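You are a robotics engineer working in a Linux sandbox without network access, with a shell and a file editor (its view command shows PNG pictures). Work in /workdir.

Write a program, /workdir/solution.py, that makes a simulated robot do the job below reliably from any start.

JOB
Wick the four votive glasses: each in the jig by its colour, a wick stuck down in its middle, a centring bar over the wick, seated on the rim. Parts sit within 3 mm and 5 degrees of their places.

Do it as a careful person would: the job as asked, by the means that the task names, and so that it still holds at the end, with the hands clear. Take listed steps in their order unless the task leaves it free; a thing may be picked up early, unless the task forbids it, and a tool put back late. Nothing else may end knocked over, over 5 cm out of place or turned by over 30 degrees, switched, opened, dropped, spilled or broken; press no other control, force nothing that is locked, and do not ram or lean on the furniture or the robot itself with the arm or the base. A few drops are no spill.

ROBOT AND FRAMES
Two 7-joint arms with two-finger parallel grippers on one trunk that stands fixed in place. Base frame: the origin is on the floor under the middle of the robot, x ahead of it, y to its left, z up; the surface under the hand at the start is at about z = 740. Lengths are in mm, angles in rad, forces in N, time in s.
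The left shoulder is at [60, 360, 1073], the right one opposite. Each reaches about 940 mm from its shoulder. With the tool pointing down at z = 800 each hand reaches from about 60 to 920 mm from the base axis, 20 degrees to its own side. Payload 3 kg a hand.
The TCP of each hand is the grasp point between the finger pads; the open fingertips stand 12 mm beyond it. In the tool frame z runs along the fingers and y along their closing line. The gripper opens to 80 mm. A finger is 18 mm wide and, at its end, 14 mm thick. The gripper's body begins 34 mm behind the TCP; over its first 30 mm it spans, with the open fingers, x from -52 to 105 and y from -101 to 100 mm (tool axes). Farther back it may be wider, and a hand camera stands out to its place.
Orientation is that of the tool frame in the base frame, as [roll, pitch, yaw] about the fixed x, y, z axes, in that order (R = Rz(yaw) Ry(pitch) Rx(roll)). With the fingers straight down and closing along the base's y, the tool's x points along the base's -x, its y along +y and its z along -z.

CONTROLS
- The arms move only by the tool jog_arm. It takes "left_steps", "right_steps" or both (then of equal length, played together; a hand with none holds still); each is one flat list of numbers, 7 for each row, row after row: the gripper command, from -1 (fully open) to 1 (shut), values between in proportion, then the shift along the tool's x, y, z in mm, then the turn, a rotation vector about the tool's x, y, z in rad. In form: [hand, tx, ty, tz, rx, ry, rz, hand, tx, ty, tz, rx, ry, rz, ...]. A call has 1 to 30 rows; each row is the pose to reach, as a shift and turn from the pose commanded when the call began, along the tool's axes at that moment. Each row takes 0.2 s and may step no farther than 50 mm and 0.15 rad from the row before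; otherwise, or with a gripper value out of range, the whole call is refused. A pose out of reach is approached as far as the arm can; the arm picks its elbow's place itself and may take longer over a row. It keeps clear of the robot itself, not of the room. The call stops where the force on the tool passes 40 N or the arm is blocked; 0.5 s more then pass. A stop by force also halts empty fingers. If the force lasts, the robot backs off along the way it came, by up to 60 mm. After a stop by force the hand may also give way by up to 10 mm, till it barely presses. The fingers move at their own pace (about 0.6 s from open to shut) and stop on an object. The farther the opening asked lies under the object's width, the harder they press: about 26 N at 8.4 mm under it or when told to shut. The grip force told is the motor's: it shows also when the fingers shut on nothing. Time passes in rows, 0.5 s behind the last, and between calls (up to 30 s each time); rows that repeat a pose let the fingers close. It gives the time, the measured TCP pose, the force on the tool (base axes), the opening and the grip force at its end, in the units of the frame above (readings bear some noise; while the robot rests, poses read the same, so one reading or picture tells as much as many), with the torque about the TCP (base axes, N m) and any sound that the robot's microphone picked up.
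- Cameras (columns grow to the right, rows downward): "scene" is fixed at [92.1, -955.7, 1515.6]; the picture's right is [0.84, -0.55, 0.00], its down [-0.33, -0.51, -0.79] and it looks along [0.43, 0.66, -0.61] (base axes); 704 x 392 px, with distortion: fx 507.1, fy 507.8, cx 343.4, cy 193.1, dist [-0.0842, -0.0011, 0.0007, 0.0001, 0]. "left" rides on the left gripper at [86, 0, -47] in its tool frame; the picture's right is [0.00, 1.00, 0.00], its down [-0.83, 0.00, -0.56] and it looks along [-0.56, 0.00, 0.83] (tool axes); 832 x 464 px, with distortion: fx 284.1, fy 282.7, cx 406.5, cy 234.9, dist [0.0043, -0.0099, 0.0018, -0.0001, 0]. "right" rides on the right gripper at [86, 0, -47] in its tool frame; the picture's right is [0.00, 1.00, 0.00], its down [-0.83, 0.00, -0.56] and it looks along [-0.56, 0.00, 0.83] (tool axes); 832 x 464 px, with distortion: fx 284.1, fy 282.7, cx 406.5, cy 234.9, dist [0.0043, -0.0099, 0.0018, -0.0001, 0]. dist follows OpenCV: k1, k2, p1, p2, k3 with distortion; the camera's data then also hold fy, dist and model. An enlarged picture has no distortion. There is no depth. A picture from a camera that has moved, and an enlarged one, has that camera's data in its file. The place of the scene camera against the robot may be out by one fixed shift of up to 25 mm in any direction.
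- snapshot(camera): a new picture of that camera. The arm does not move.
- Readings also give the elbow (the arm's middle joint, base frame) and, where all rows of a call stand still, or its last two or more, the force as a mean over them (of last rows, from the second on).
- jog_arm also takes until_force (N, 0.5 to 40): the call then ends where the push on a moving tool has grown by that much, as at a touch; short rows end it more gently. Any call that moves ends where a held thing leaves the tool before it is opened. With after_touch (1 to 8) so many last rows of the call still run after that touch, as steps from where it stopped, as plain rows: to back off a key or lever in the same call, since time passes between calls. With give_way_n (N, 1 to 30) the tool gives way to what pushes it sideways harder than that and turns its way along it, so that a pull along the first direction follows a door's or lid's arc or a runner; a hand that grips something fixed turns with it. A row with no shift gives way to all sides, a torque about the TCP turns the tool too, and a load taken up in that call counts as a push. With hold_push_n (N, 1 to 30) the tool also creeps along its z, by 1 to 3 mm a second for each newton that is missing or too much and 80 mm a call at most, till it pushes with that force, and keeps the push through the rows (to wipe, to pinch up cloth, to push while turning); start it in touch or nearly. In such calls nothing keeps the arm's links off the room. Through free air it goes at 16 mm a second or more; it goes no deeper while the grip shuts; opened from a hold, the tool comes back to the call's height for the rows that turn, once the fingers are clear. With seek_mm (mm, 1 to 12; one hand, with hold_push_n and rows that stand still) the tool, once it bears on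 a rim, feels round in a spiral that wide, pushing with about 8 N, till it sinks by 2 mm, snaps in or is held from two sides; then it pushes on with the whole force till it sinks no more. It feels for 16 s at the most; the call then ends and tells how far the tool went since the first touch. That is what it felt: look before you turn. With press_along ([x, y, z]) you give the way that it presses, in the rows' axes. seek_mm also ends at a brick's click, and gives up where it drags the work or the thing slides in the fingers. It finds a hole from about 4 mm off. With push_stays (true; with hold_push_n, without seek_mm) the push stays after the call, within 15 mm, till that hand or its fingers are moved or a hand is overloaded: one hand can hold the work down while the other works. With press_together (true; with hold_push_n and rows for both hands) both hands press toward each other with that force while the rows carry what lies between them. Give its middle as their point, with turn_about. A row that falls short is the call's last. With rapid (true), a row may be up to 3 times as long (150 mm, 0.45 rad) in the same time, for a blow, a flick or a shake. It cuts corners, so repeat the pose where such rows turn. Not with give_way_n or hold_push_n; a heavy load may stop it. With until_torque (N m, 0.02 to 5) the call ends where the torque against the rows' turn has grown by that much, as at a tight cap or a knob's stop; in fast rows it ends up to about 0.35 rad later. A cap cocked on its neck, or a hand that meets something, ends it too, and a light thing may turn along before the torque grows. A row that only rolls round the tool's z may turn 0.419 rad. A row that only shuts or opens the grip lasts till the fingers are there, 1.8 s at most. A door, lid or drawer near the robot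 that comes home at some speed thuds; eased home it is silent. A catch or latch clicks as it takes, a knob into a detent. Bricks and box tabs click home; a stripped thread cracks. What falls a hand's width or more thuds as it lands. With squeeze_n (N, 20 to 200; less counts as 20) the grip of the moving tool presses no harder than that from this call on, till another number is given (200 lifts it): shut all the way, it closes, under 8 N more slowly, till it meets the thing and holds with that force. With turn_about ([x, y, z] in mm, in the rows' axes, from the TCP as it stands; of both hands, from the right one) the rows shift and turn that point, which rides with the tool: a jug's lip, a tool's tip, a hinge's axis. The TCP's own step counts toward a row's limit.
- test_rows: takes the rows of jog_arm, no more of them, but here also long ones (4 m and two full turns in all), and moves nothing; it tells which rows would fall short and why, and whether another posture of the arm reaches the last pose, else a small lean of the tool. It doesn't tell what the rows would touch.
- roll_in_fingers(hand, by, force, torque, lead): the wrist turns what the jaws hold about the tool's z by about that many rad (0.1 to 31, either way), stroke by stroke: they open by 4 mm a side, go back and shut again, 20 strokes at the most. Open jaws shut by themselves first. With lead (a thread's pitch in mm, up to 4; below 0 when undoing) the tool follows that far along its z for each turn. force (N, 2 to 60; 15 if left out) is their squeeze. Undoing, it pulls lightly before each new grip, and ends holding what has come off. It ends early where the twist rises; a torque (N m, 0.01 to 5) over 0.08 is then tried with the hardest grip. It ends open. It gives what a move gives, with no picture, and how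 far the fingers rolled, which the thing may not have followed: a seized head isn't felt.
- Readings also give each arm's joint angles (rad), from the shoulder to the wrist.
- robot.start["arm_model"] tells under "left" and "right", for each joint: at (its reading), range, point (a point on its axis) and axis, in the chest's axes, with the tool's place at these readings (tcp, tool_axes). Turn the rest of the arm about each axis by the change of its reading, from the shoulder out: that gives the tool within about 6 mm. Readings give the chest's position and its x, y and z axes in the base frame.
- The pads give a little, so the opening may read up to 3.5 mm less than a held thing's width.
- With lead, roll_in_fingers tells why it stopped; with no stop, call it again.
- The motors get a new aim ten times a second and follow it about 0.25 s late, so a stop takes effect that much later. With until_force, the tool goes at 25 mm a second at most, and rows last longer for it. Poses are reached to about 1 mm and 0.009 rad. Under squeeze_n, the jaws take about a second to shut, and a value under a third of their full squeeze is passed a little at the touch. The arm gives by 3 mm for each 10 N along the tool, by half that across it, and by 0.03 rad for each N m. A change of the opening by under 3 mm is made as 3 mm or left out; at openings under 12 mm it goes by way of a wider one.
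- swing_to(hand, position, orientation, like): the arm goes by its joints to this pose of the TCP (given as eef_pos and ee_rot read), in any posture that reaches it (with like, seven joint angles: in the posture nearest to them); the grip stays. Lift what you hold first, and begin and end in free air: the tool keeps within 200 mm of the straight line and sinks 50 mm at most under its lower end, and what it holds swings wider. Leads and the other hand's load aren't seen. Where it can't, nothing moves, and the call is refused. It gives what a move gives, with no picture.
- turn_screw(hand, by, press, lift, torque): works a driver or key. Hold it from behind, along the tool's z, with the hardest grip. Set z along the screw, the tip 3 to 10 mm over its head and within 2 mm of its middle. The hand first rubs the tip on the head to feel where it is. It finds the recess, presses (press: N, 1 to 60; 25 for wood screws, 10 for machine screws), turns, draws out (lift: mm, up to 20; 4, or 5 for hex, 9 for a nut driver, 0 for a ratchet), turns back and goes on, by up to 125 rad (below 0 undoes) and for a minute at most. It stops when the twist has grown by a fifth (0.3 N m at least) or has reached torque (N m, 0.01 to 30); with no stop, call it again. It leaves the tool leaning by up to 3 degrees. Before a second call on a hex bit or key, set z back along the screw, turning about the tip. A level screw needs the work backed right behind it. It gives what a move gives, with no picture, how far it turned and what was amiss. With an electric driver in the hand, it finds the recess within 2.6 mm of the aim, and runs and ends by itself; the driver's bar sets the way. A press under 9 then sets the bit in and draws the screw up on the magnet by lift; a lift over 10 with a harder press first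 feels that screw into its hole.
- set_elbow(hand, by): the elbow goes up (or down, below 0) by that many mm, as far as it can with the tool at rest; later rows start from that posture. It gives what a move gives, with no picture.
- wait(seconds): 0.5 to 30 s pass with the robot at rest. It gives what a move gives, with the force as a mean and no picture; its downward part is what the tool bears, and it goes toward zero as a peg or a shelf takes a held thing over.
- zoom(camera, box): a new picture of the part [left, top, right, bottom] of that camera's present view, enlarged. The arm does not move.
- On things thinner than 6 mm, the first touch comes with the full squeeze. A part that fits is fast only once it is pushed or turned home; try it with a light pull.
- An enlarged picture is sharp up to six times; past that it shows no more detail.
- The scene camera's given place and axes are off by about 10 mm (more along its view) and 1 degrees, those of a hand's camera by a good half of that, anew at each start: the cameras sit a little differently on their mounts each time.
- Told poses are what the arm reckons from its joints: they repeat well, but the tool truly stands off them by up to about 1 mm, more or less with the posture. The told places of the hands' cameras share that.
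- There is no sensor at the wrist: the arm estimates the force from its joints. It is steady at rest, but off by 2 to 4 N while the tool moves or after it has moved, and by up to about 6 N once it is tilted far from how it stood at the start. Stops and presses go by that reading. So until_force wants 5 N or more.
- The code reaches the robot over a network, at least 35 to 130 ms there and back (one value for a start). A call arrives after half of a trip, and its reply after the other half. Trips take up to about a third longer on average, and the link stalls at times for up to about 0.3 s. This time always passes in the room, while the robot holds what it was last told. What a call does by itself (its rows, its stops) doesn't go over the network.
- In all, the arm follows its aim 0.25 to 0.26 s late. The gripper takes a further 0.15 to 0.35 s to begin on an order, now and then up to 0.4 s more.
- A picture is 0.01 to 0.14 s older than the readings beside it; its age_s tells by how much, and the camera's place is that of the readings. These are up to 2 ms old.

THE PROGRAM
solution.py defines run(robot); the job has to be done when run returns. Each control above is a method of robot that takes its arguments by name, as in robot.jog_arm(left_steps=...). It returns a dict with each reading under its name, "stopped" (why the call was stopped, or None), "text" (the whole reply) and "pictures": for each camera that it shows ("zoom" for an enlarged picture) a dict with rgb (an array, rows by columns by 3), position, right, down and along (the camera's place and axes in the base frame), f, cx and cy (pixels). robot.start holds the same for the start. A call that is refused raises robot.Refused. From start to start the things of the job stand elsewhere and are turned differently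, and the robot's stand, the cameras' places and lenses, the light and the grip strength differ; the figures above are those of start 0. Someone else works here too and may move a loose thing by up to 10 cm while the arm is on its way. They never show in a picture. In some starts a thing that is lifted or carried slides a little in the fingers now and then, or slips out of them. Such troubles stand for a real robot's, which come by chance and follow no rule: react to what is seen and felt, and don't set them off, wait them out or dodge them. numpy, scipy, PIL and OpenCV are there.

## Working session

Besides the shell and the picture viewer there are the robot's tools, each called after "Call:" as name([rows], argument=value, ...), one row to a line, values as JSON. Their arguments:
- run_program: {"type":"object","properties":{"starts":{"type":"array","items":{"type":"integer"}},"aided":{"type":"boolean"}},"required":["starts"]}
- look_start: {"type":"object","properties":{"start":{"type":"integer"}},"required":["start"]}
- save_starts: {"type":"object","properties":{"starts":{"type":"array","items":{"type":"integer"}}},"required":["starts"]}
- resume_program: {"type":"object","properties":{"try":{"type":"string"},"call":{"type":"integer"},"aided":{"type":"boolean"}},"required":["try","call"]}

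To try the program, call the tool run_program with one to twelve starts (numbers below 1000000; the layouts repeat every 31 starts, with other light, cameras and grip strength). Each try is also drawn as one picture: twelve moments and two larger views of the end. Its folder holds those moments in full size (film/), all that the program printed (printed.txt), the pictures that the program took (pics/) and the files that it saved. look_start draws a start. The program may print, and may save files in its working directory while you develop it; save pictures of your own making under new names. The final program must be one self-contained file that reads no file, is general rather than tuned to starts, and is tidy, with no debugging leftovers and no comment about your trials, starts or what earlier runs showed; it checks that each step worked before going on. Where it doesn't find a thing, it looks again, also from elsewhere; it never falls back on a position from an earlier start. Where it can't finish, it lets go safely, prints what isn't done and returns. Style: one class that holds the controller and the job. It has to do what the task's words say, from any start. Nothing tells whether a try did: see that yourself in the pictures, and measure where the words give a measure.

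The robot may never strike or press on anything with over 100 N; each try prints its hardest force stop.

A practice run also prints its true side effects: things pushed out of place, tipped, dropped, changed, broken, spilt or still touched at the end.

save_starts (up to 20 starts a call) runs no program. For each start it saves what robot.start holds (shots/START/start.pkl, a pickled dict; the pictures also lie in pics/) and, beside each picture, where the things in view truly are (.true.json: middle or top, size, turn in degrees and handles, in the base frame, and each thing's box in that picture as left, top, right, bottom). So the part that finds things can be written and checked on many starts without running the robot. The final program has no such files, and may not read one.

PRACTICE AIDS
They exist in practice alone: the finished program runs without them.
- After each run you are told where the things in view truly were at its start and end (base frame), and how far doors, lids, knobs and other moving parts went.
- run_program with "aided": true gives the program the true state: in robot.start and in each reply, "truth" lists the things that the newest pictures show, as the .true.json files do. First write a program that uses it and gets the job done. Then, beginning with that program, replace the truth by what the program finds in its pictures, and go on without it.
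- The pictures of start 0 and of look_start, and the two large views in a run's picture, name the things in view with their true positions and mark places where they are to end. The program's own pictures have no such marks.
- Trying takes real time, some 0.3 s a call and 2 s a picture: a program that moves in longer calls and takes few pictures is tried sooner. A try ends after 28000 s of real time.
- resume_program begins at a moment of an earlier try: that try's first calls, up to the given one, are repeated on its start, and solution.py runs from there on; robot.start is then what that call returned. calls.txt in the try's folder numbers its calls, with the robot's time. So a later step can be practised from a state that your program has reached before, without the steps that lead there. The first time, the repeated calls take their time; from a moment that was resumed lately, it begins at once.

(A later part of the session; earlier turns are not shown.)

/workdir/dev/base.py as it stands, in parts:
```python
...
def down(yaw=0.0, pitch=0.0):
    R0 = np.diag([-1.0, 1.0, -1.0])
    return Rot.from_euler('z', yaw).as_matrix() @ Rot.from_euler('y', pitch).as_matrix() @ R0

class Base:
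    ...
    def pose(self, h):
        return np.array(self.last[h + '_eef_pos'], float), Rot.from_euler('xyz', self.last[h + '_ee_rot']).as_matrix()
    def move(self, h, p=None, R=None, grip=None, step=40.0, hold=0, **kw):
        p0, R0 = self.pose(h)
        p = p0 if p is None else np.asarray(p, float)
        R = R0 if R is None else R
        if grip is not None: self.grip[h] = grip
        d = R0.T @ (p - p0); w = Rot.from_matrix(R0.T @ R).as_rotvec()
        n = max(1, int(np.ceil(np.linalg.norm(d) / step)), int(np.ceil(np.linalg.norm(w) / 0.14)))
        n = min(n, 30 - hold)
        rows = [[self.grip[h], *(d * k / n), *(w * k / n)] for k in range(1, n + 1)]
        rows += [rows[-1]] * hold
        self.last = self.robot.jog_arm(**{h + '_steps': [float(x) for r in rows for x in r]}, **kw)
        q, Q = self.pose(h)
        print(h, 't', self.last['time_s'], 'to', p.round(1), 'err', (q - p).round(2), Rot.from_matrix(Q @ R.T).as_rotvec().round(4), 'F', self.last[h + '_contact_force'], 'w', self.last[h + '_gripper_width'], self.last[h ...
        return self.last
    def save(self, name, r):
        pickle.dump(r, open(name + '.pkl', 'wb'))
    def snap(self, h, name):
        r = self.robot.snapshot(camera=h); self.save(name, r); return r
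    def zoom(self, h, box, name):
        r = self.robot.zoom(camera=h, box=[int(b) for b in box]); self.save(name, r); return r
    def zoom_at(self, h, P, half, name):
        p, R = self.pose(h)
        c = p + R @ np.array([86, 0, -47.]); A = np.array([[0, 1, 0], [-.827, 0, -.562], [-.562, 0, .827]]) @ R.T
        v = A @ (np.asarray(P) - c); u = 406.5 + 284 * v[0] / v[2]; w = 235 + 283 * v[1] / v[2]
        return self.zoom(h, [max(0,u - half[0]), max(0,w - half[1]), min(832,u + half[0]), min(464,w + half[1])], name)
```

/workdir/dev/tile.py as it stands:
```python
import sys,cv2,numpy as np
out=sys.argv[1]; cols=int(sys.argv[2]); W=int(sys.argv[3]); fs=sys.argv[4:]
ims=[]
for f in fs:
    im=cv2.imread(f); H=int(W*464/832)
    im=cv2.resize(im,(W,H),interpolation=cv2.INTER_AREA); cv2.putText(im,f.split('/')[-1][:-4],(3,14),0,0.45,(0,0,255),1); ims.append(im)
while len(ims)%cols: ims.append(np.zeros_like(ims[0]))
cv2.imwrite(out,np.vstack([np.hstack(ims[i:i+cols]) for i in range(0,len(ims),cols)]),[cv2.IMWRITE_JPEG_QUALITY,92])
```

View /workdir/dev/m_right_12.jpg

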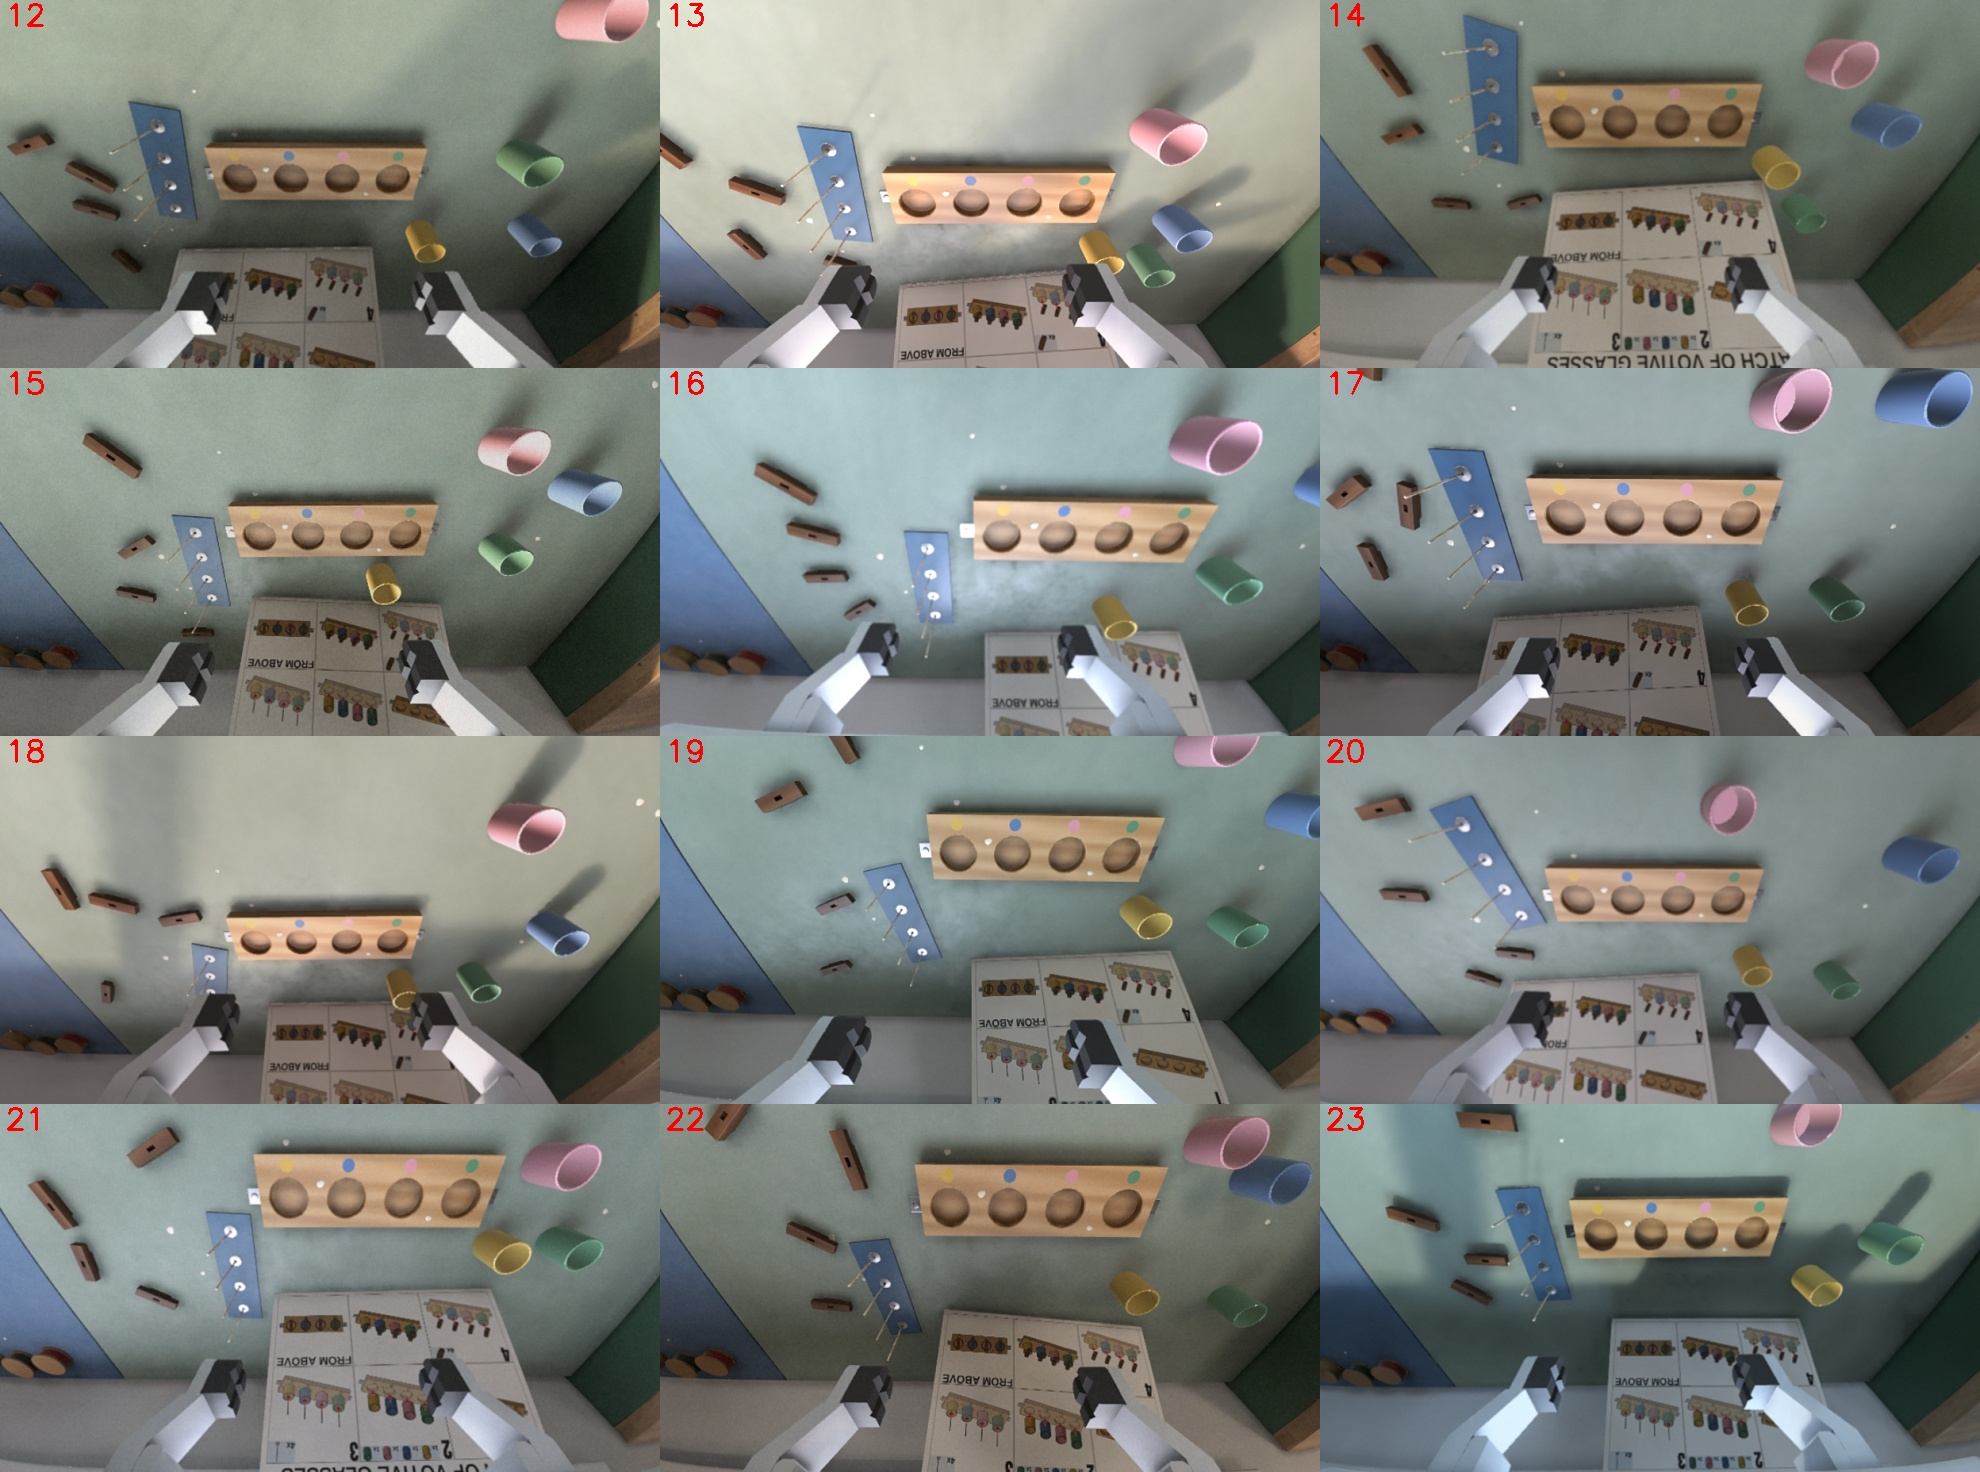

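```bash
cd /workdir; python3 - <<'E'
s=open('dev/base.py').read()
s=s.replace("pickle.dump(r, open(name + '.pkl', 'wb'))","r=dict(r); r['last']={k:v for k,v in self.last.items() if k not in ('pictures','truth')}; pickle.dump(r, open(name + '.pkl', 'wb'))")
s=s.replace("        print(h, 't'","        if kw or grip is not None or self.last['stopped']: print(h, 't'").replace(", self.last['stopped'], list(self.last['pictures']))",", str(self.last['stopped'])[:60])")
open('dev/base.py','w').write(s)
E
cat dev/base.py > solution.py; cat >> solution.py <<'E'
def run(robot):
    b = Base(robot)
    k=0
    for p,y,t in [([560,-250,950],0,0),([560,-250,950],0.9,0),([560,-250,950],-0.9,0),([620,-250,950],-1.7,0),([620,-250,950],1.7,0),([620,-250,950],3.0,0),([620,-250,950],1.0,0),([560,-150,860],0,0),([560,-350,880],0,0),([600,-250,860],0,0.5),([600,-250,820],0,0),([480,-250,860],0,0),([600,-250,1020],0,0)]:
        b.move('right', p, down(y,t), hold=1)
        b.snap('right', f'c{k:02d}')
        b.last=robot.wait(seconds=0.5)
        b.snap('right', f'd{k:02d}')
        k+=1
    b.move('right', [600,-250,850], down(0,0.5), hold=1)
    b.zoom_at('right', [625,-250,760], [200,110], 'z0')
    b.move('right', [520,-250,790], down(0,-0.2), hold=1)
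    b.zoom_at('right', [610,-250,760], [150,80], 'z1')
    b.move('right', [520,-250,850], down(0,0), grip=1, hold=3)
    b.zoom('right', [300, 300, 520, 440], 'shutself')
E
```

```text
(no output)
```

Call:
run_program(starts=[0,31,62])

```text
start 0: the program ran to its end; ended at 49 s after 58 calls; force stops 0; side effects: none; picture: runs/005_start0/film.png
truly, at the start (base frame, mm): green votive glass middle [735.0, 197.0, 771.0], turned 124.0 degrees; votive wick middle [611.0, -497.0, 790.0], turned -85.0 degrees; centring bar middle [513.0, -551.0, 748.0], turned 163.0 degrees; pink votive glass middle [381.0, -34.0, 771.0], turned 179.0 degrees; votive wick middle [665.0, -492.0, 790.0], turned -85.0 degrees; centring bar middle [606.0, -615.0, 748.0], turned 128.0 degrees; blue votive glass middle [500.0, 80.0, 771.0], turned 16.0 degrees; votive wick middle [719.0, -488.0, 790.0], turned -85.0 degrees; centring bar middle [782.0, -607.0, 748.0], turned -122.0 degrees; yellow votive glass middle [757.0, 45.0, 771.0], turned 43.0 degrees; votive wick middle [772.0, -483.0, 790.0], turned -85.0 degrees; centring bar middle [782.0, -680.0, 748.0], turned -159.0 degrees
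truly, at the end (base frame, mm): green votive glass middle [735.0, 197.0, 771.0], turned 124.0 degrees; votive wick middle [611.0, -497.0, 790.0], turned -85.0 degrees; centring bar middle [513.0, -551.0, 748.0], turned 163.0 degrees; pink votive glass middle [381.0, -34.0, 771.0], turned 179.0 degrees; votive wick middle [665.0, -492.0, 790.0], turned -85.0 degrees; centring bar middle [606.0, -615.0, 748.0], turned 128.0 degrees; blue votive glass middle [500.0, 80.0, 771.0], turned 16.0 degrees; votive wick middle [719.0, -488.0, 790.0], turned -85.0 degrees; centring bar middle [782.0, -607.0, 748.0], turned -122.0 degrees; yellow votive glass middle [757.0, 45.0, 771.0], turned 43.0 degrees; votive wick middle [772.0, -483.0, 790.0], turned -85.0 degrees; centring bar middle [782.0, -680.0, 748.0], turned -159.0 degrees; release board middle [691.0, -490.0, 742.0], turned -85.0 degrees; leaflet middle [927.0, -328.0, 873.0], turned -92.0 degrees
right t 48.6 to [ 520. -250.  850.] err [ 0.3 -0.3 -0.1] [ 0.0036  0.002  -0.0016] F [-0.1, 0.0, 0.3] w 0.0 18.7 None

start 31: the program ran to its end; ended at 48 s after 58 calls; force stops 0; side effects: none; picture: runs/005_start31/film.png
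truly, at the start (base frame, mm): green votive glass middle [735.0, 197.0, 771.0], turned 124.0 degrees; votive wick middle [611.0, -497.0, 790.0], turned -85.0 degrees; centring bar middle [513.0, -551.0, 748.0], turned 163.0 degrees; pink votive glass middle [381.0, -34.0, 771.0], turned 179.0 degrees; votive wick middle [665.0, -492.0, 790.0], turned -85.0 degrees; centring bar middle [606.0, -615.0, 748.0], turned 128.0 degrees; blue votive glass middle [500.0, 79.0, 771.0], turned 16.0 degrees; votive wick middle [718.0, -488.0, 790.0], turned -85.0 degrees; centring bar middle [782.0, -607.0, 748.0], turned -122.0 degrees; yellow votive glass middle [757.0, 45.0, 771.0], turned 43.0 degrees; votive wick middle [772.0, -483.0, 790.0], turned -85.0 degrees; centring bar middle [782.0, -680.0, 748.0], turned -159.0 degrees; release board middle [691.0, -490.0, 742.0], turned -85.0 degrees
truly, at the end (base frame, mm): green votive glass middle [735.0, 197.0, 771.0], turned 124.0 degrees; votive wick middle [611.0, -497.0, 790.0], turned -85.0 degrees; centring bar middle [513.0, -551.0, 748.0], turned 163.0 degrees; pink votive glass middle [381.0, -34.0, 771.0], turned 179.0 degrees; votive wick middle [665.0, -492.0, 790.0], turned -85.0 degrees; centring bar middle [606.0, -615.0, 748.0], turned 128.0 degrees; blue votive glass middle [500.0, 79.0, 771.0], turned 16.0 degrees; votive wick middle [718.0, -488.0, 790.0], turned -85.0 degrees; centring bar middle [782.0, -607.0, 748.0], turned -122.0 degrees; yellow votive glass middle [757.0, 45.0, 771.0], turned 43.0 degrees; votive wick middle [772.0, -483.0, 790.0], turned -85.0 degrees; centring bar middle [782.0, -680.0, 748.0], turned -159.0 degrees; release board middle [691.0, -490.0, 742.0], turned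 -85.0 degrees; leaflet middle [927.0, -329.0, 873.0], turned -92.0 degrees
right t 47.6 to [ 520. -250.  850.] err [ 0.8 -0.4 -0.2] [-0.0016 -0.003  -0.0006] F [-0.3, -0.3, -0.9] w 0.0 15.3 None

start 62: the program ran to its end; ended at 50 s after 58 calls; force stops 0; side effects: none; picture: runs/005_start62/film.png
truly, at the start (base frame, mm): green votive glass middle [735.0, 197.0, 771.0], turned 124.0 degrees; votive wick middle [611.0, -497.0, 790.0], turned -85.0 degrees; centring bar middle [513.0, -551.0, 748.0], turned 163.0 degrees; pink votive glass middle [381.0, -34.0, 771.0], turned 179.0 degrees; votive wick middle [665.0, -492.0, 790.0], turned -85.0 degrees; centring bar middle [606.0, -615.0, 748.0], turned 128.0 degrees; blue votive glass middle [500.0, 79.0, 771.0], turned 16.0 degrees; votive wick middle [718.0, -488.0, 790.0], turned -85.0 degrees; centring bar middle [782.0, -607.0, 748.0], turned -122.0 degrees; yellow votive glass middle [757.0, 45.0, 771.0], turned 43.0 degrees; votive wick middle [772.0, -483.0, 790.0], turned -85.0 degrees; centring bar middle [782.0, -680.0, 748.0], turned -159.0 degrees; leaflet middle [927.0, -329.0, 873.0], turned -92.0 degrees; release board middle [691.0, -490.0, 742.0], turned -85.0 degrees
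truly, at the end (base frame, mm): green votive glass middle [735.0, 197.0, 771.0], turned 124.0 degrees; votive wick middle [611.0, -497.0, 790.0], turned -85.0 degrees; centring bar middle [513.0, -551.0, 748.0], turned 163.0 degrees; pink votive glass middle [381.0, -34.0, 771.0], turned 179.0 degrees; votive wick middle [665.0, -492.0, 790.0], turned -85.0 degrees; centring bar middle [606.0, -615.0, 748.0], turned 128.0 degrees; blue votive glass middle [500.0, 79.0, 771.0], turned 16.0 degrees; votive wick middle [718.0, -488.0, 790.0], turned -85.0 degrees; centring bar middle [782.0, -607.0, 748.0], turned -122.0 degrees; yellow votive glass middle [757.0, 45.0, 771.0], turned 43.0 degrees; votive wick middle [772.0, -483.0, 790.0], turned -85.0 degrees; centring bar middle [782.0, -680.0, 748.0], turned -159.0 degrees; release board middle [691.0, -490.0, 742.0], turned -85.0 degrees; leaflet middle [927.0, -329.0, 873.0], turned -92.0 degrees
right t 49.5 to [ 520. -250.  850.] err [ 0.6 -0.1  0.4] [0.0016 0.005  0.0036] F [-0.4, 0.2, 0.9] w 0.0 30.6 None
```

```bash
cd /workdir; python3 -c "
import pickle,numpy as np
from scipy.spatial.transform import Rotation as Rot
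np.set_printoptions(precision=4,suppress=True,linewidth=200)
for s in [0,62]:
  for k in [0,1,2,3,5,7,9]:
    o=[]
    for c in 'cd':
        d=pickle.load(open(f'runs/005_start{s}/{c}{k:02d}.pkl','rb')); p=d['pictures']['right']; l=d['last']
        R=Rot.from_euler('xyz',l['right_ee_rot']).as_matrix()
        o+=[l['right_eef_pos'],(R.T@(p['position']-l['right_eef_pos'])).round(1)]
    print(s,k,*o,R.T@p['along'],l['right_joint angles'])
"
python3 dev/tile.py dev/t.jpg 2 832 $(ls runs/005_start0/pics/*zoom.png | head -2)
```

```text
0 0 [560.0, -250.2, 949.7] [ 85.8  -1.4 -47.9] [560.1, -250.0, 950.1] [ 85.9  -1.6 -47.6] [-0.5624 -0.0005  0.8268] [0.201, 0.065, 0.016, 2.332, -0.002, 0.745, 0.216]
0 1 [560.2, -249.7, 950.2] [ 87.   -0.7 -47.6] [560.2, -249.8, 950.2] [ 87.   -0.7 -47.6] [-0.5617 -0.001   0.8274] [0.168, 0.065, 0.049, 2.33, -0.003, 0.749, -0.681]
0 2 [560.2, -249.9, 950.2] [ 84.6  -1.1 -47.3] [560.2, -250.0, 950.2] [ 84.7  -1.  -47.3] [-0.5631 -0.0013  0.8264] [0.223, 0.065, -0.005, 2.332, -0.003, 0.745, 1.119]
0 3 [619.3, -250.4, 949.6] [ 84.5  -0.2 -47.8] [619.3, -250.5, 949.8] [ 84.6  -0.1 -47.5] [-0.5636 -0.0007  0.8261] [0.257, 0.218, -0.066, 2.121, 0.023, 0.808, 1.881]
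0 5 [619.6, -250.0, 949.4] [ 84.9   1.3 -47.7] [619.6, -250.0, 949.4] [ 84.9   1.3 -47.7] [-0.562  -0.0002  0.8271] [1.428, 1.557, -1.744, 2.011, 1.489, 1.721, 2.075]
0 7 [559.7, -150.4, 860.1] [ 85.9  -1.4 -47.9] [559.7, -150.4, 860.1] [ 85.9  -1.5 -47.9] [-0.5622 -0.0014  0.8271] [1.712, 1.396, -1.489, 2.138, 1.468, 1.408, -0.408]
0 9 [599.4, -249.9, 859.9] [ 86.1  -1.7 -47.5] [599.4, -249.9, 859.9] [ 86.1  -1.6 -47.5] [-0.562  -0.0013  0.8271] [1.178, 1.347, -1.414, 1.693, 1.133, 1.833, -0.494]
62 0 [559.2, -250.3, 949.6] [ 86.2  -1.2 -47.8] [559.2, -250.1, 949.6] [ 86.1  -1.3 -47.9] [-0.5614 -0.      0.8275] [0.164, 0.063, 0.052, 2.334, -0.005, 0.745, 0.22]
62 1 [560.8, -249.4, 950.2] [ 87.2  -0.2 -47.6] [560.8, -249.5, 950.2] [ 87.1  -0.2 -47.5] [-0.5627  0.0001  0.8266] [0.131, 0.068, 0.087, 2.327, -0.007, 0.75, -0.679]
62 2 [559.6, -249.9, 950.4] [ 85.1  -1.2 -47.7] [559.7, -250.0, 950.4] [ 85.1  -1.1 -47.6] [-0.5606 -0.0019  0.8281] [0.188, 0.063, 0.028, 2.334, -0.007, 0.745, 1.121]
62 3 [619.9, -250.4, 949.2] [ 84.7  -0.1 -48. ] [619.9, -250.5, 949.5] [ 84.7  -0.2 -47.8] [-0.5629 -0.0015  0.8266] [0.227, 0.22, -0.035, 2.117, 0.014, 0.808, 1.887]
62 5 [620.1, -250.8, 949.7] [ 84.8   1.1 -48.1] [620.1, -250.8, 949.7] [ 84.8   0.9 -48.1] [-0.5625 -0.0012  0.8268] [1.389, 1.721, -1.829, 2.009, 1.606, 1.866, 2.072]
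62 7 [559.1, -149.7, 860.1] [ 86.3  -1.2 -47.8] [559.1, -149.9, 860.2] [ 86.2  -1.1 -47.7] [-0.5617 -0.001   0.8273] [1.714, 1.395, -1.487, 2.14, 1.468, 1.407, -0.407]
62 9 [599.7, -249.7, 860.9] [ 86.5  -1.2 -47.2] [599.7, -249.8, 860.9] [ 86.3  -1.  -47.2] [-0.561  -0.001   0.8278] [1.173, 1.344, -1.412, 1.689, 1.131, 1.836, -0.492]
```

View /workdir/dev/t.jpg

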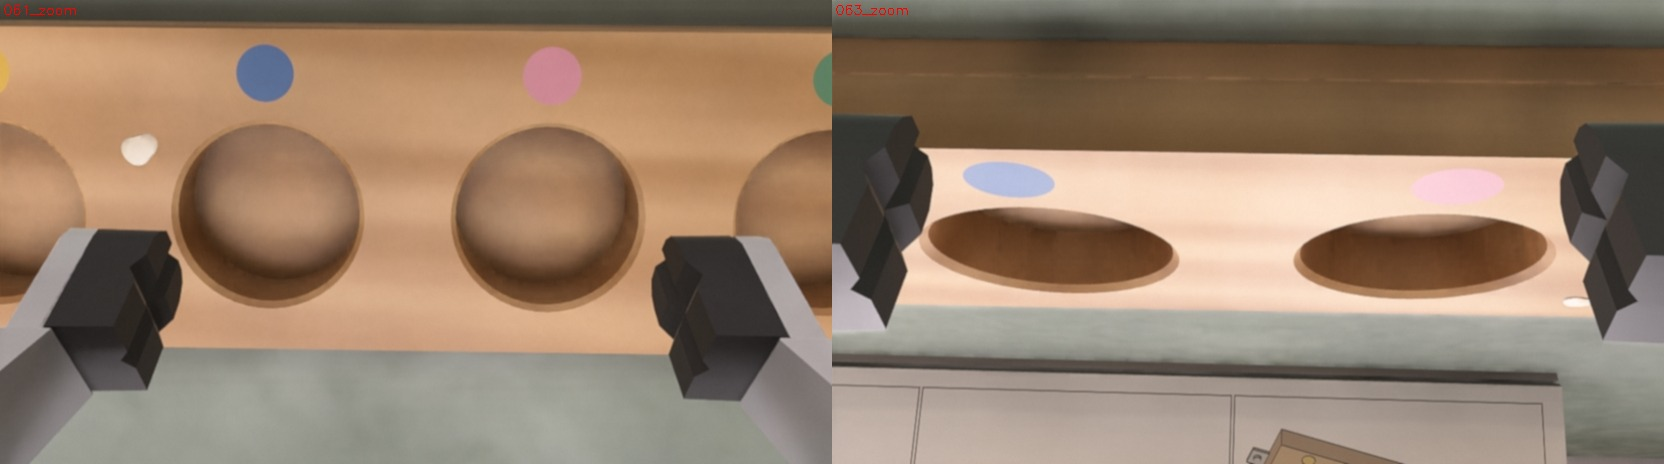

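```bash
cd /workdir; cat > dev/core0.py <<'E'
import pickle, numpy as np, cv2
from types import SimpleNamespace as NS
from scipy.spatial.transform import Rotation as Rot
from scipy.optimize import least_squares
np.set_printoptions(precision=2,suppress=True,linewidth=200)
CAM_AT=np.array([86.,0,-47.5]); a=np.arcsin(0.5625)
CAM_AXES=np.array([[0,1,0],[-np.cos(a),0,-np.sin(a)],[-np.sin(a),0,np.cos(a)]]).T
def load(f,h='right',usecam=False):
    d=pickle.load(open(f,'rb')); l=d.get('last',d); pic=d['pictures'].get(h) or d['pictures']['zoom']
    v=NS(rgb=pic['rgb'],img=cv2.GaussianBlur(pic['rgb'].astype(np.float32),(0,0),0.7),f=np.array([pic['f'],pic.get('fy',pic['f'])]),c=np.array([pic['cx'],pic['cy']]),dist=np.array(pic.get('dist',np.zeros(5))),
        p=np.array(l[h+'_eef_pos']),R=Rot.from_euler('xyz',l[h+'_ee_rot']).as_matrix(),truth=d.get('truth'))
    v.Rc=Rot.from_matrix(np.array([pic['right'],pic['down'],pic['along']]).T@CAM_AXES.T).as_matrix()
    v.pc=pic['position']-v.Rc@CAM_AT
    if usecam&1: v.R=v.Rc
    if usecam&2: v.p=v.pc
    return v
def project(v,P,m):
    C=v.p+v.R@(CAM_AT+m[:3]); A=v.R@CAM_AXES@Rot.from_rotvec(m[3:6]).as_matrix()
    q=(P-C)@A; z=np.maximum(q[...,2],1); x=q[...,0]/z; y=q[...,1]/z; r=np.minimum(x*x+y*y,4)
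    k1,k2,p1,p2,k3=v.dist; g=1+r*(k1+r*(k2+r*k3))
    s=1+m[6] if len(m)>6 else 1; c=m[7:9] if len(m)>7 else 0
    return np.stack([x*g+2*p1*x*y+p2*(r+2*x*x),y*g+p1*(r+2*y*y)+2*p2*x*y],-1)*v.f*s+v.c+c
def plan(v,m,z,c,half,res):
    x=np.arange(-half[0],half[0],res)+c[0]; y=np.arange(-half[1],half[1],res)+c[1]
    P=np.stack([*np.meshgrid(x,y,indexing='ij'),np.full((len(x),len(y)),z)],-1)
    return cv2.remap(v.rgb,project(v,P,m).astype(np.float32),None,cv2.INTER_LINEAR)
def edges(v,m,P,T,reach):
    uv=project(v,P,m); t=project(v,P+0.1*T,m)-uv; t/=np.linalg.norm(t,axis=1,keepdims=True)+1e-9; n=t[:,::-1]*[1,-1]
    s=np.arange(-reach-1,reach+1.01,0.5)
    prof=sum(cv2.remap(v.img,(uv[:,None]+s[None,:,None]*n[:,None]+k*t[:,None]).astype(np.float32),None,cv2.INTER_CUBIC) for k in(-1,0,1))/3
    g=np.linalg.norm(prof[:,2:]-prof[:,:-2],axis=2); s=s[1:-1]
    pk=(g[:,1:-1]>=g[:,2:])&(g[:,1:-1]>g[:,:-2])
    sc=g[:,1:-1]*pk*np.exp(-0.5*(s[1:-1]/reach)**2); i=sc.argmax(1)+1; r=np.arange(len(P))
    a,b,c=g[r,i-1],g[r,i],g[r,i+1]; off=s[i]+0.25*(a-c)/np.minimum(a-2*b+c,-1e-6)
    H,W=v.rgb.shape[:2]
    ok=(sc.max(1)>4)&(uv[:,0]>5)&(uv[:,0]<W-5)&(uv[:,1]>5)&(uv[:,1]<H-5)
    return uv+off[:,None]*n,n,ok,b
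E
cat > dev/j0.py <<'E'
from core0 import *
o=[]
for n in ['c00','c01','c03','z0']:
    v=load(f'runs/005_start0/{n}.pkl'); o.append(plan(v,np.zeros(6),762,(620,-240),(75,200),0.5))
cv2.imwrite('dev/t.jpg',np.vstack([np.hstack(o[:2]),np.hstack(o[2:])])[:,:,::-1])
E
python3 dev/j0.py
```

```text
(no output)
```

View /workdir/dev/t.jpg

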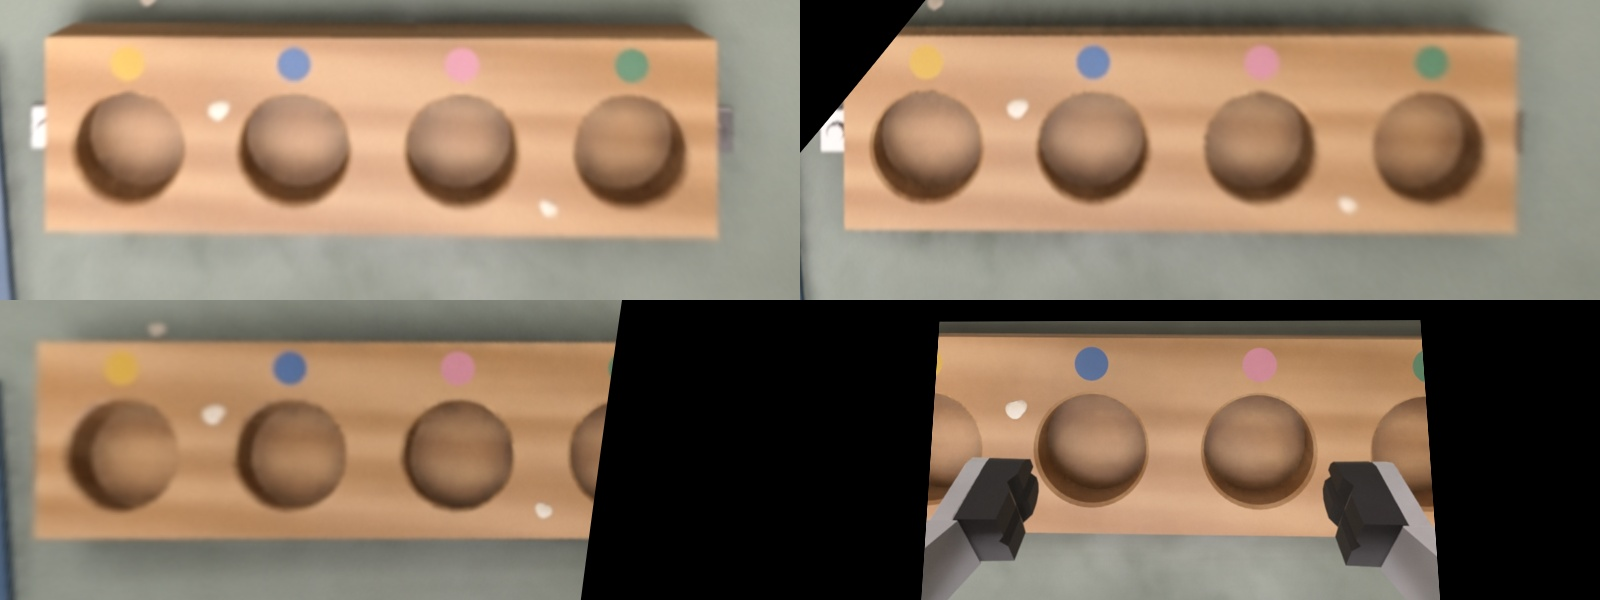

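```bash
cd /workdir; cat > dev/j1.py <<'E'
from core0 import *
def model(j):
    x,y,yaw,z,L,W,pitch,dx,dr=j[:9]
    P=[];T=[]
    s=np.linspace(-.46,.46,50); t=np.linspace(-.42,.42,16); a=np.linspace(0,2*np.pi,20,endpoint=False)
    for k in(-1,1):
        P+=[np.c_[np.full(50,k*W/2),s*L],np.c_[t*W,np.full(16,k*L/2)]]; T+=[np.tile([0,1],(50,1)),np.tile([1,0],(16,1))]
    for k in range(4):
        P+=[np.c_[dx+dr*np.cos(a),(k-1.5)*pitch+dr*np.sin(a)]]; T+=[np.c_[-np.sin(a),np.cos(a)]]
    P=np.vstack(P);T=np.vstack(T); R=np.array([[np.cos(yaw),-np.sin(yaw)],[np.sin(yaw),np.cos(yaw)]])
    return np.c_[P@R.T+[x,y],np.full(len(P),z)],np.c_[T@R.T,np.zeros(len(P))]
def solve(V,x,free,reaches=(10,6,4,2.5,2)):
    x=x.copy()
    for reach in reaches:
        P,T=model(x[9:]); E=[edges(v,x[:9],P,T,reach) for v in V]
        def res(y,split=False):
            z=x.copy(); z[free]=y; P,_=model(z[9:])
            r=[((project(v,P[ok],z[:9])-e[ok])*n[ok]).sum(1) for v,(e,n,ok,_) in zip(V,E)]
            return r if split else np.concatenate(r)
        x[free]=least_squares(res,x[free],loss='cauchy',f_scale=reach/6,x_scale='jac').x
    return x,[np.median(abs(r)) for r in res(x[free],True)]
if __name__=='__main__':
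  for s in [0,31,62]:
    for use in [0,1,3]:
      V=[load(f'runs/005_start{s}/d{k:02d}.pkl',usecam=use) for k in range(13)]
      x0=np.r_[np.zeros(9),612,-249,0,762,336,98,84,-35.5,8.5]
      for free in [np.r_[0:6,9:18]]+([np.r_[0:18]] if use==3 else []):
        x,r=solve(V,x0,free)
        print(s,use,x[:3],np.degrees(x[3:6]),x[6:9]*[100,1,1],x[9:],np.mean(r).round(3))
    print(np.array(r))
E
python3 dev/j1.py
```

```text
0 0 [-0.44  2.1   0.19] [ 0.1  -0.8  -0.36] [0. 0. 0.] [ 613.04 -252.81   -0.    761.67  336.11   98.31   84.06  -35.88    8.33] 0.181
0 1 [-0.45  1.79  0.06] [ 0.12 -0.72 -0.44] [0. 0. 0.] [ 613.01 -252.91    0.    761.73  336.19   98.29   84.09  -35.88    8.32] 0.179
0 3 [-0.3   1.87 -0.1 ] [ 0.12 -0.73 -0.37] [0. 0. 0.] [ 612.82 -254.54   -0.    762.1   336.05   98.25   84.05  -35.86    8.31] 0.152
0 3 [-0.5   1.54  0.47] [ 0.19 -0.75 -0.39] [-0.33 -0.54 -0.6 ] [ 612.83 -254.55   -0.    762.11  336.3    98.34   84.11  -35.88    8.32] 0.145
[0.16 0.13 0.11 0.1  0.16 0.13 0.17 0.15 0.16 0.16 0.19 0.15 0.14]
31 0 [ 9.52 -0.12 -8.74] [-0.24  0.25  0.12] [0. 0. 0.] [ 612.85 -248.98    0.    762.55  345.09   97.83   88.13  -38.25   11.13] 0.297
31 1 [ 9.15 -0.31 -8.72] [-0.22  0.29  0.19] [0. 0. 0.] [ 612.94 -250.51   -0.    762.78  342.2    97.6    87.04  -38.29   10.93] 0.309
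31 3 [10.38 -0.7  -8.65] [-0.32  0.34  0.19] [0. 0. 0.] [ 613.95 -248.98   -0.    762.16  345.09   97.62   88.34  -38.12   11.12] 0.347
31 3 [11.21 -2.29 -9.74] [0.15 0.3  0.2 ] [ 0.47 -1.86 -2.55] [ 614.   -248.52   -0.    762.2   346.33   97.73   89.37  -38.03   11.31] 0.311
[0.32 0.32 0.4  0.24 0.1  0.11 0.11 0.25 0.27 0.18 0.14 0.09 1.54]
62 0 [ 0.88 -0.14  3.6 ] [-0.06 -0.05 -0.03] [0. 0. 0.] [ 612.75 -252.91    0.    761.69  336.28   98.44   84.11  -35.89    8.33] 0.192
62 1 [ 0.92 -0.09  3.78] [-0.11 -0.04 -0.07] [0. 0. 0.] [ 612.58 -252.83   -0.    761.78  335.94   98.33   84.03  -35.87    8.32] 0.17
62 3 [ 1.15 -0.14  3.08] [-0.08 -0.01 -0.12] [0. 0. 0.] [ 612.03 -253.93    0.    762.59  336.04   98.35   84.04  -35.86    8.32] 0.156
62 3 [ 1.38 -0.4   2.79] [-0.04 -0.03 -0.11] [ 0.19 -0.44 -0.27] [ 612.04 -253.96    0.    762.59  336.07   98.35   84.06  -35.85    8.32] 0.143
[0.09 0.2  0.13 0.14 0.18 0.14 0.14 0.1  0.12 0.16 0.19 0.16 0.13]
```

```bash
cd /workdir; python3 - <<'E'
import sys; sys.path.insert(0,'dev')
from core0 import *
for s in [0,31,62]:
    V=[load(f'runs/005_start{s}/d{k:02d}.pkl') for k in range(13)]
    D=np.array([v.pc-v.p for v in V]); A=np.array([Rot.from_matrix(v.Rc@v.R.T).as_rotvec() for v in V])*1000
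    print(s,D.mean(0),D.std(0),A.mean(0),A.std(0))
E
cat dev/base.py > solution.py; cat >> solution.py <<'E'
def run(robot):
    b = Base(robot); h='right'
    def F(tag):
        r=b.last=robot.wait(seconds=0.5); print('   ',tag,r['right_eef_pos'],r['right_contact_force'],r['right_gripper_width'],[l for l in r['text'].split('\n') if not l.startswith(('left','right','chest','time'))])
    def T():
        print('   ',[l for l in b.last['text'].split('\n') if not l.startswith(('left_','right_','chest','time','right joints'))])
    R=down(0.6); px,py=621,-210.9
    b.move(h,[381,-34,860],R,hold=1); b.zoom_at(h,[381,-34,790],[150,100],'g0')
    b.move(h,[381,-34,798],R,hold=1); b.move(h,grip=1,hold=1); T()
    b.zoom(h,[166,130,646,464],'g1')
    b.move(h,[381,-34,840],R); F('glass up')
    b.move(h,[px,py,840],R,hold=1); b.zoom(h,[166,130,646,464],'g2')
    b.move(h,[px,py,824],R,hold=1)
    b.move(h,[px,py,800],R,step=3,until_force=7); T(); F('in')
    b.move(h,grip=-0.7,hold=1); T()
    b.move(h,[px,py,880],R,hold=1); b.zoom_at(h,[px,py,790],[150,100],'g3')
    R=down(0); wx,wy=611,-497
    b.move(h,[wx,wy,880],R,grip=0,hold=1)
    b.move(h,[wx,wy,836],R,hold=1)
    b.move(h,grip=1,hold=1); T(); F('wick held'); b.zoom(h,[266,160,546,420],'w1')
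    for z in (837,838,840,845):
        b.move(h,[wx,wy,z],R,hold=1); T(); F('peel')
    b.move(h,[wx,wy,920],R,hold=1); b.zoom(h,[266,160,546,420],'w2')
    b.move(h,[px,py,915],R,hold=1); b.zoom(h,[266,130,546,420],'w3')
    b.move(h,[px,py,856],R,hold=1)
    b.move(h,[px,py,836],R,step=2,until_force=7); T(); F('wick down'); b.zoom(h,[266,160,546,420],'w4')
    b.move(h,hold=8,hold_push_n=10); T(); F('pressed'); b.zoom(h,[266,160,546,420],'w5')
    p,_=b.pose(h)
    for z in (1,2):
        b.move(h,p+[0,0,z],R,hold=1); T(); F('pull')
    b.move(h,hold=8,hold_push_n=10); T()
    b.move(h,grip=0.3,hold=1); T()
    b.move(h,[px,py,900],R,hold=1); b.zoom_at(h,[px,py,800],[150,100],'w6')
    b.move(h,[px+70,py,900],R,hold=1); b.zoom_at(h,[px,py,800],[150,100],'w7')
    y=np.radians(163-180)
    b.move(h,[513,-551,900],down(y),grip=0)
    b.move(h,[513,-551,756],down(y),hold=1)
    b.move(h,grip=1,hold=1)
    b.move(h,[513,-551,875],down(y))
    b.move(h,[px,py,870],R,hold=1); b.zoom(h,[216,150,596,464],'b1')
    b.move(h,[px,py,815],R,step=3,until_force=7); T(); F('bar down'); b.zoom(h,[216,150,596,464],'b2')
    b.move(h,grip=0.1,hold=1); T()
    b.move(h,[px,py,900],R,hold=1); b.zoom_at(h,[px,py,800],[150,100],'b3')
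    b.move(h,[px,py+60,870],down(-1.57),grip=-1,hold=1); b.zoom_at(h,[px,py,810],[120,80],'b4')
    r=b.snap('scene','end')
    for t in r['truth']:
        if abs(t['centre'][1]-py)<30: print(t)
E
```

```text
0 [-0.12 -1.61  0.11] [0.18 0.11 0.15] [-0.53  0.13 -1.08] [0.51 0.48 0.6 ]
31 [ 1.51 -0.13 -0.95] [0.71 0.41 0.14] [-0.79 -0.52 -0.34] [0.77 0.68 0.57]
62 [-0.41 -1.23  0.25] [0.22 0.11 0.22] [ 0.39  1.04 -1.09] [0.61 0.72 0.64]
```

Call:
run_program(starts=[0], aided=true)

```text
start 0: the program ran to its end; ended at 78 s after 64 calls; force stops 0; side effects: none; picture: runs/006_start0/film.png
truly, at the start (base frame, mm): green votive glass middle [735.0, 197.0, 771.0], turned 124.0 degrees; votive wick middle [611.0, -497.0, 790.0], turned -85.0 degrees; centring bar middle [513.0, -551.0, 748.0], turned 163.0 degrees; pink votive glass middle [381.0, -34.0, 771.0], turned 179.0 degrees; votive wick middle [665.0, -492.0, 790.0], turned -85.0 degrees; centring bar middle [606.0, -615.0, 748.0], turned 128.0 degrees; blue votive glass middle [500.0, 80.0, 771.0], turned 16.0 degrees; votive wick middle [719.0, -488.0, 790.0], turned -85.0 degrees; centring bar middle [782.0, -607.0, 748.0], turned -122.0 degrees; yellow votive glass middle [757.0, 45.0, 771.0], turned 43.0 degrees; votive wick middle [772.0, -483.0, 790.0], turned -85.0 degrees; centring bar middle [782.0, -680.0, 748.0], turned -159.0 degrees
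truly, at the end (base frame, mm): green votive glass middle [735.0, 197.0, 771.0], turned 124.0 degrees; votive wick middle [620.0, -211.0, 794.0], turned -83.0 degrees; centring bar middle [622.0, -212.0, 766.0], turned 180.0 degrees; pink votive glass middle [402.0, 49.0, 771.0], turned 176.0 degrees; votive wick middle [665.0, -492.0, 790.0], turned -85.0 degrees; centring bar middle [606.0, -615.0, 748.0], turned 128.0 degrees; blue votive glass middle [500.0, 80.0, 771.0], turned 16.0 degrees; votive wick middle [719.0, -488.0, 790.0], turned -85.0 degrees; centring bar middle [782.0, -607.0, 748.0], turned -122.0 degrees; yellow votive glass middle [757.0, 45.0, 771.0], turned 43.0 degrees; votive wick middle [772.0, -483.0, 790.0], turned -85.0 degrees; centring bar middle [782.0, -680.0, 748.0], turned -159.0 degrees; leaflet middle [927.0, -328.0, 873.0], turned -92.0 degrees; release board middle [691.0, -490.0, 742.0], turned -85.0 degrees
7.6 0.1 None
    []
right t 20.2 to [ 611. -497.  880.] err [ 0.2  0.  -0.2] [ 0.0036 -0.     -0.0004] F [0.0, -0.4, 0.8] w 39.5 0.0 None
right t 22.9 to [ 610.6 -496.5  835.5] err [0.3 0.2 0.4] [-0.0072  0.003   0.    ] F [0.2, -0.4, 0.3] w 1.6 25.5 None
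    []
    wick held [610.9, -496.3, 835.9] [-0.1, -0.3, 0.2] 1.6 []
    []
    peel [611.1, -497.8, 836.7] [-0.8, 0.2, -0.6] 1.6 []
    []
    peel [611.5, -496.6, 837.8] [-1.0, -0.5, -1.0] 1.6 []
    []
    peel [610.1, -496.9, 840.2] [0.3, -0.4, -0.7] 1.6 []
    []
    peel [611.3, -496.9, 845.0] [-0.7, 0.5, -1.7] 1.6 []
right t 40.4 to [ 621.  -210.9  836. ] err [ 0.8 -0.2  3.5] [-0.0046  0.002   0.0016] F [0.0, -0.1, 2.1] w 1.6 25.7 stopped in row 11 (right hand): the force on the tool change
    ["stopped in row 11 (right hand): the force on the tool changed by as much as was asked; the commanded pose now lies on the row's line, as far along as the tool got"]
    wick down [621.8, -211.1, 839.4] [0.2, 0.1, 1.6] 1.6 []
right t 43.9 to [ 621.8 -211.1  839.4] err [ 0.5  0.6 -0.5] [ 0.001 -0.005  0.   ] F [1.1, 0.0, 9.9] w 1.6 26.1 None
    []
    pressed [622.3, -210.5, 838.8] [-0.2, -0.1, 10.0] 1.6 []
    []
    pull [622.2, -210.7, 838.8] [1.4, 0.2, 5.7] 1.6 []
    []
    pull [621.9, -210.4, 838.9] [0.4, -0.8, 4.1] 1.6 []
right t 51.6 to [ 621.9 -210.4  838.9] err [ 0.1 -0.1  0.1] [ 0.0022 -0.001  -0.    ] F [0.4, 0.4, 9.7] w 1.6 26.1 None
    []
right t 53.4 to [ 622.  -210.5  839. ] err [ 0.  -0.1  0.1] [-0.0022 -0.      0.    ] F [0.4, -0.1, 1.0] w 27.6 0.1 None
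    []
right t 58.8 to [ 513. -551.  900.] err [-0.6  0.2 -0.2] [-0.0021 -0.0014  0.0001] F [1.0, -0.4, -0.1] w 39.5 0.1 None
right t 62.1 to [ 512.3 -550.1  756. ] err [ 0.2  0.5 -0.3] [0. 0. 0.] F [-1.5, 0.2, -0.3] w 17.7 25.7 None
right t 70.4 to [ 621.  -210.9  815. ] err [-0.2 -0.3  0.6] [-0.0016  0.     -0.0016] F [-0.4, 0.5, 1.7] w 17.7 26.2 None
    []
    bar down [620.7, -211.3, 815.5] [-0.2, 0.5, 1.9] 17.7 []
right t 72.8 to [ 620.7 -211.3  815.5] err [0. 0. 0.] [ 0.0032  0.007  -0.    ] F [-0.1, -0.1, 0.6] w 35.9 0.0 None
    []
right t 77.4 to [ 621.  -150.9  870. ] err [-0.4 -0.5 -1.2] [-0.007  -0.0036 -0.0006] F [-1.0, -1.3, 1.5] w 80.1 0.0 None
{'name': 'votive wick', 'centre': [620.0, -211.0, 794.0], 'size': [20.0, 20.0, 92.0], 'yaw': -83.0, 'tilt': 0, 'foot_top_z': [748.0, 840.0]}
{'name': 'centring bar', 'centre': [622.0, -212.0, 766.0], 'size': [72.0, 18.0, 16.0], 'yaw': 180.0, 'tilt': 0, 'foot_top_z': [758.0, 774.0]}
```

```bash
cd /workdir; head -8 runs/006_start0/printed.txt | cut -c1-170; python3 dev/tile.py dev/t.jpg 3 600 $(ls runs/006_start0/pics/*zoom.png | awk 'NR==1||NR==5||NR==6||NR==7||NR==9||NR==12')
```

```text
right t 5.4 to [381.5 -35.  797.9] err [-0.1  0.3  0.1] [-0.     0.     0.007] F [0.1, 0.7, 0.7] w 0.0 20.5 None
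    []
    glass up [380.4, -33.6, 839.6] [-0.5, 0.1, -1.3] 0.0 []
right t 13.5 to [ 621.  -210.9  800. ] err [ 0.9  0.  -0.4] [-0.0022  0.0021  0.0006] F [-0.5, 0.1, 1.8] w 0.0 20.4 None
    []
    in [621.9, -210.9, 799.6] [-0.4, 0.0, 1.7] 0.0 []
right t 16.2 to [ 621.9 -210.9  799.6] err [-0.3  0.1 -0.2] [0. 0. 0.] F [-0.6, 0.3, 1.1] w 67.6 0.1 None
    []
```

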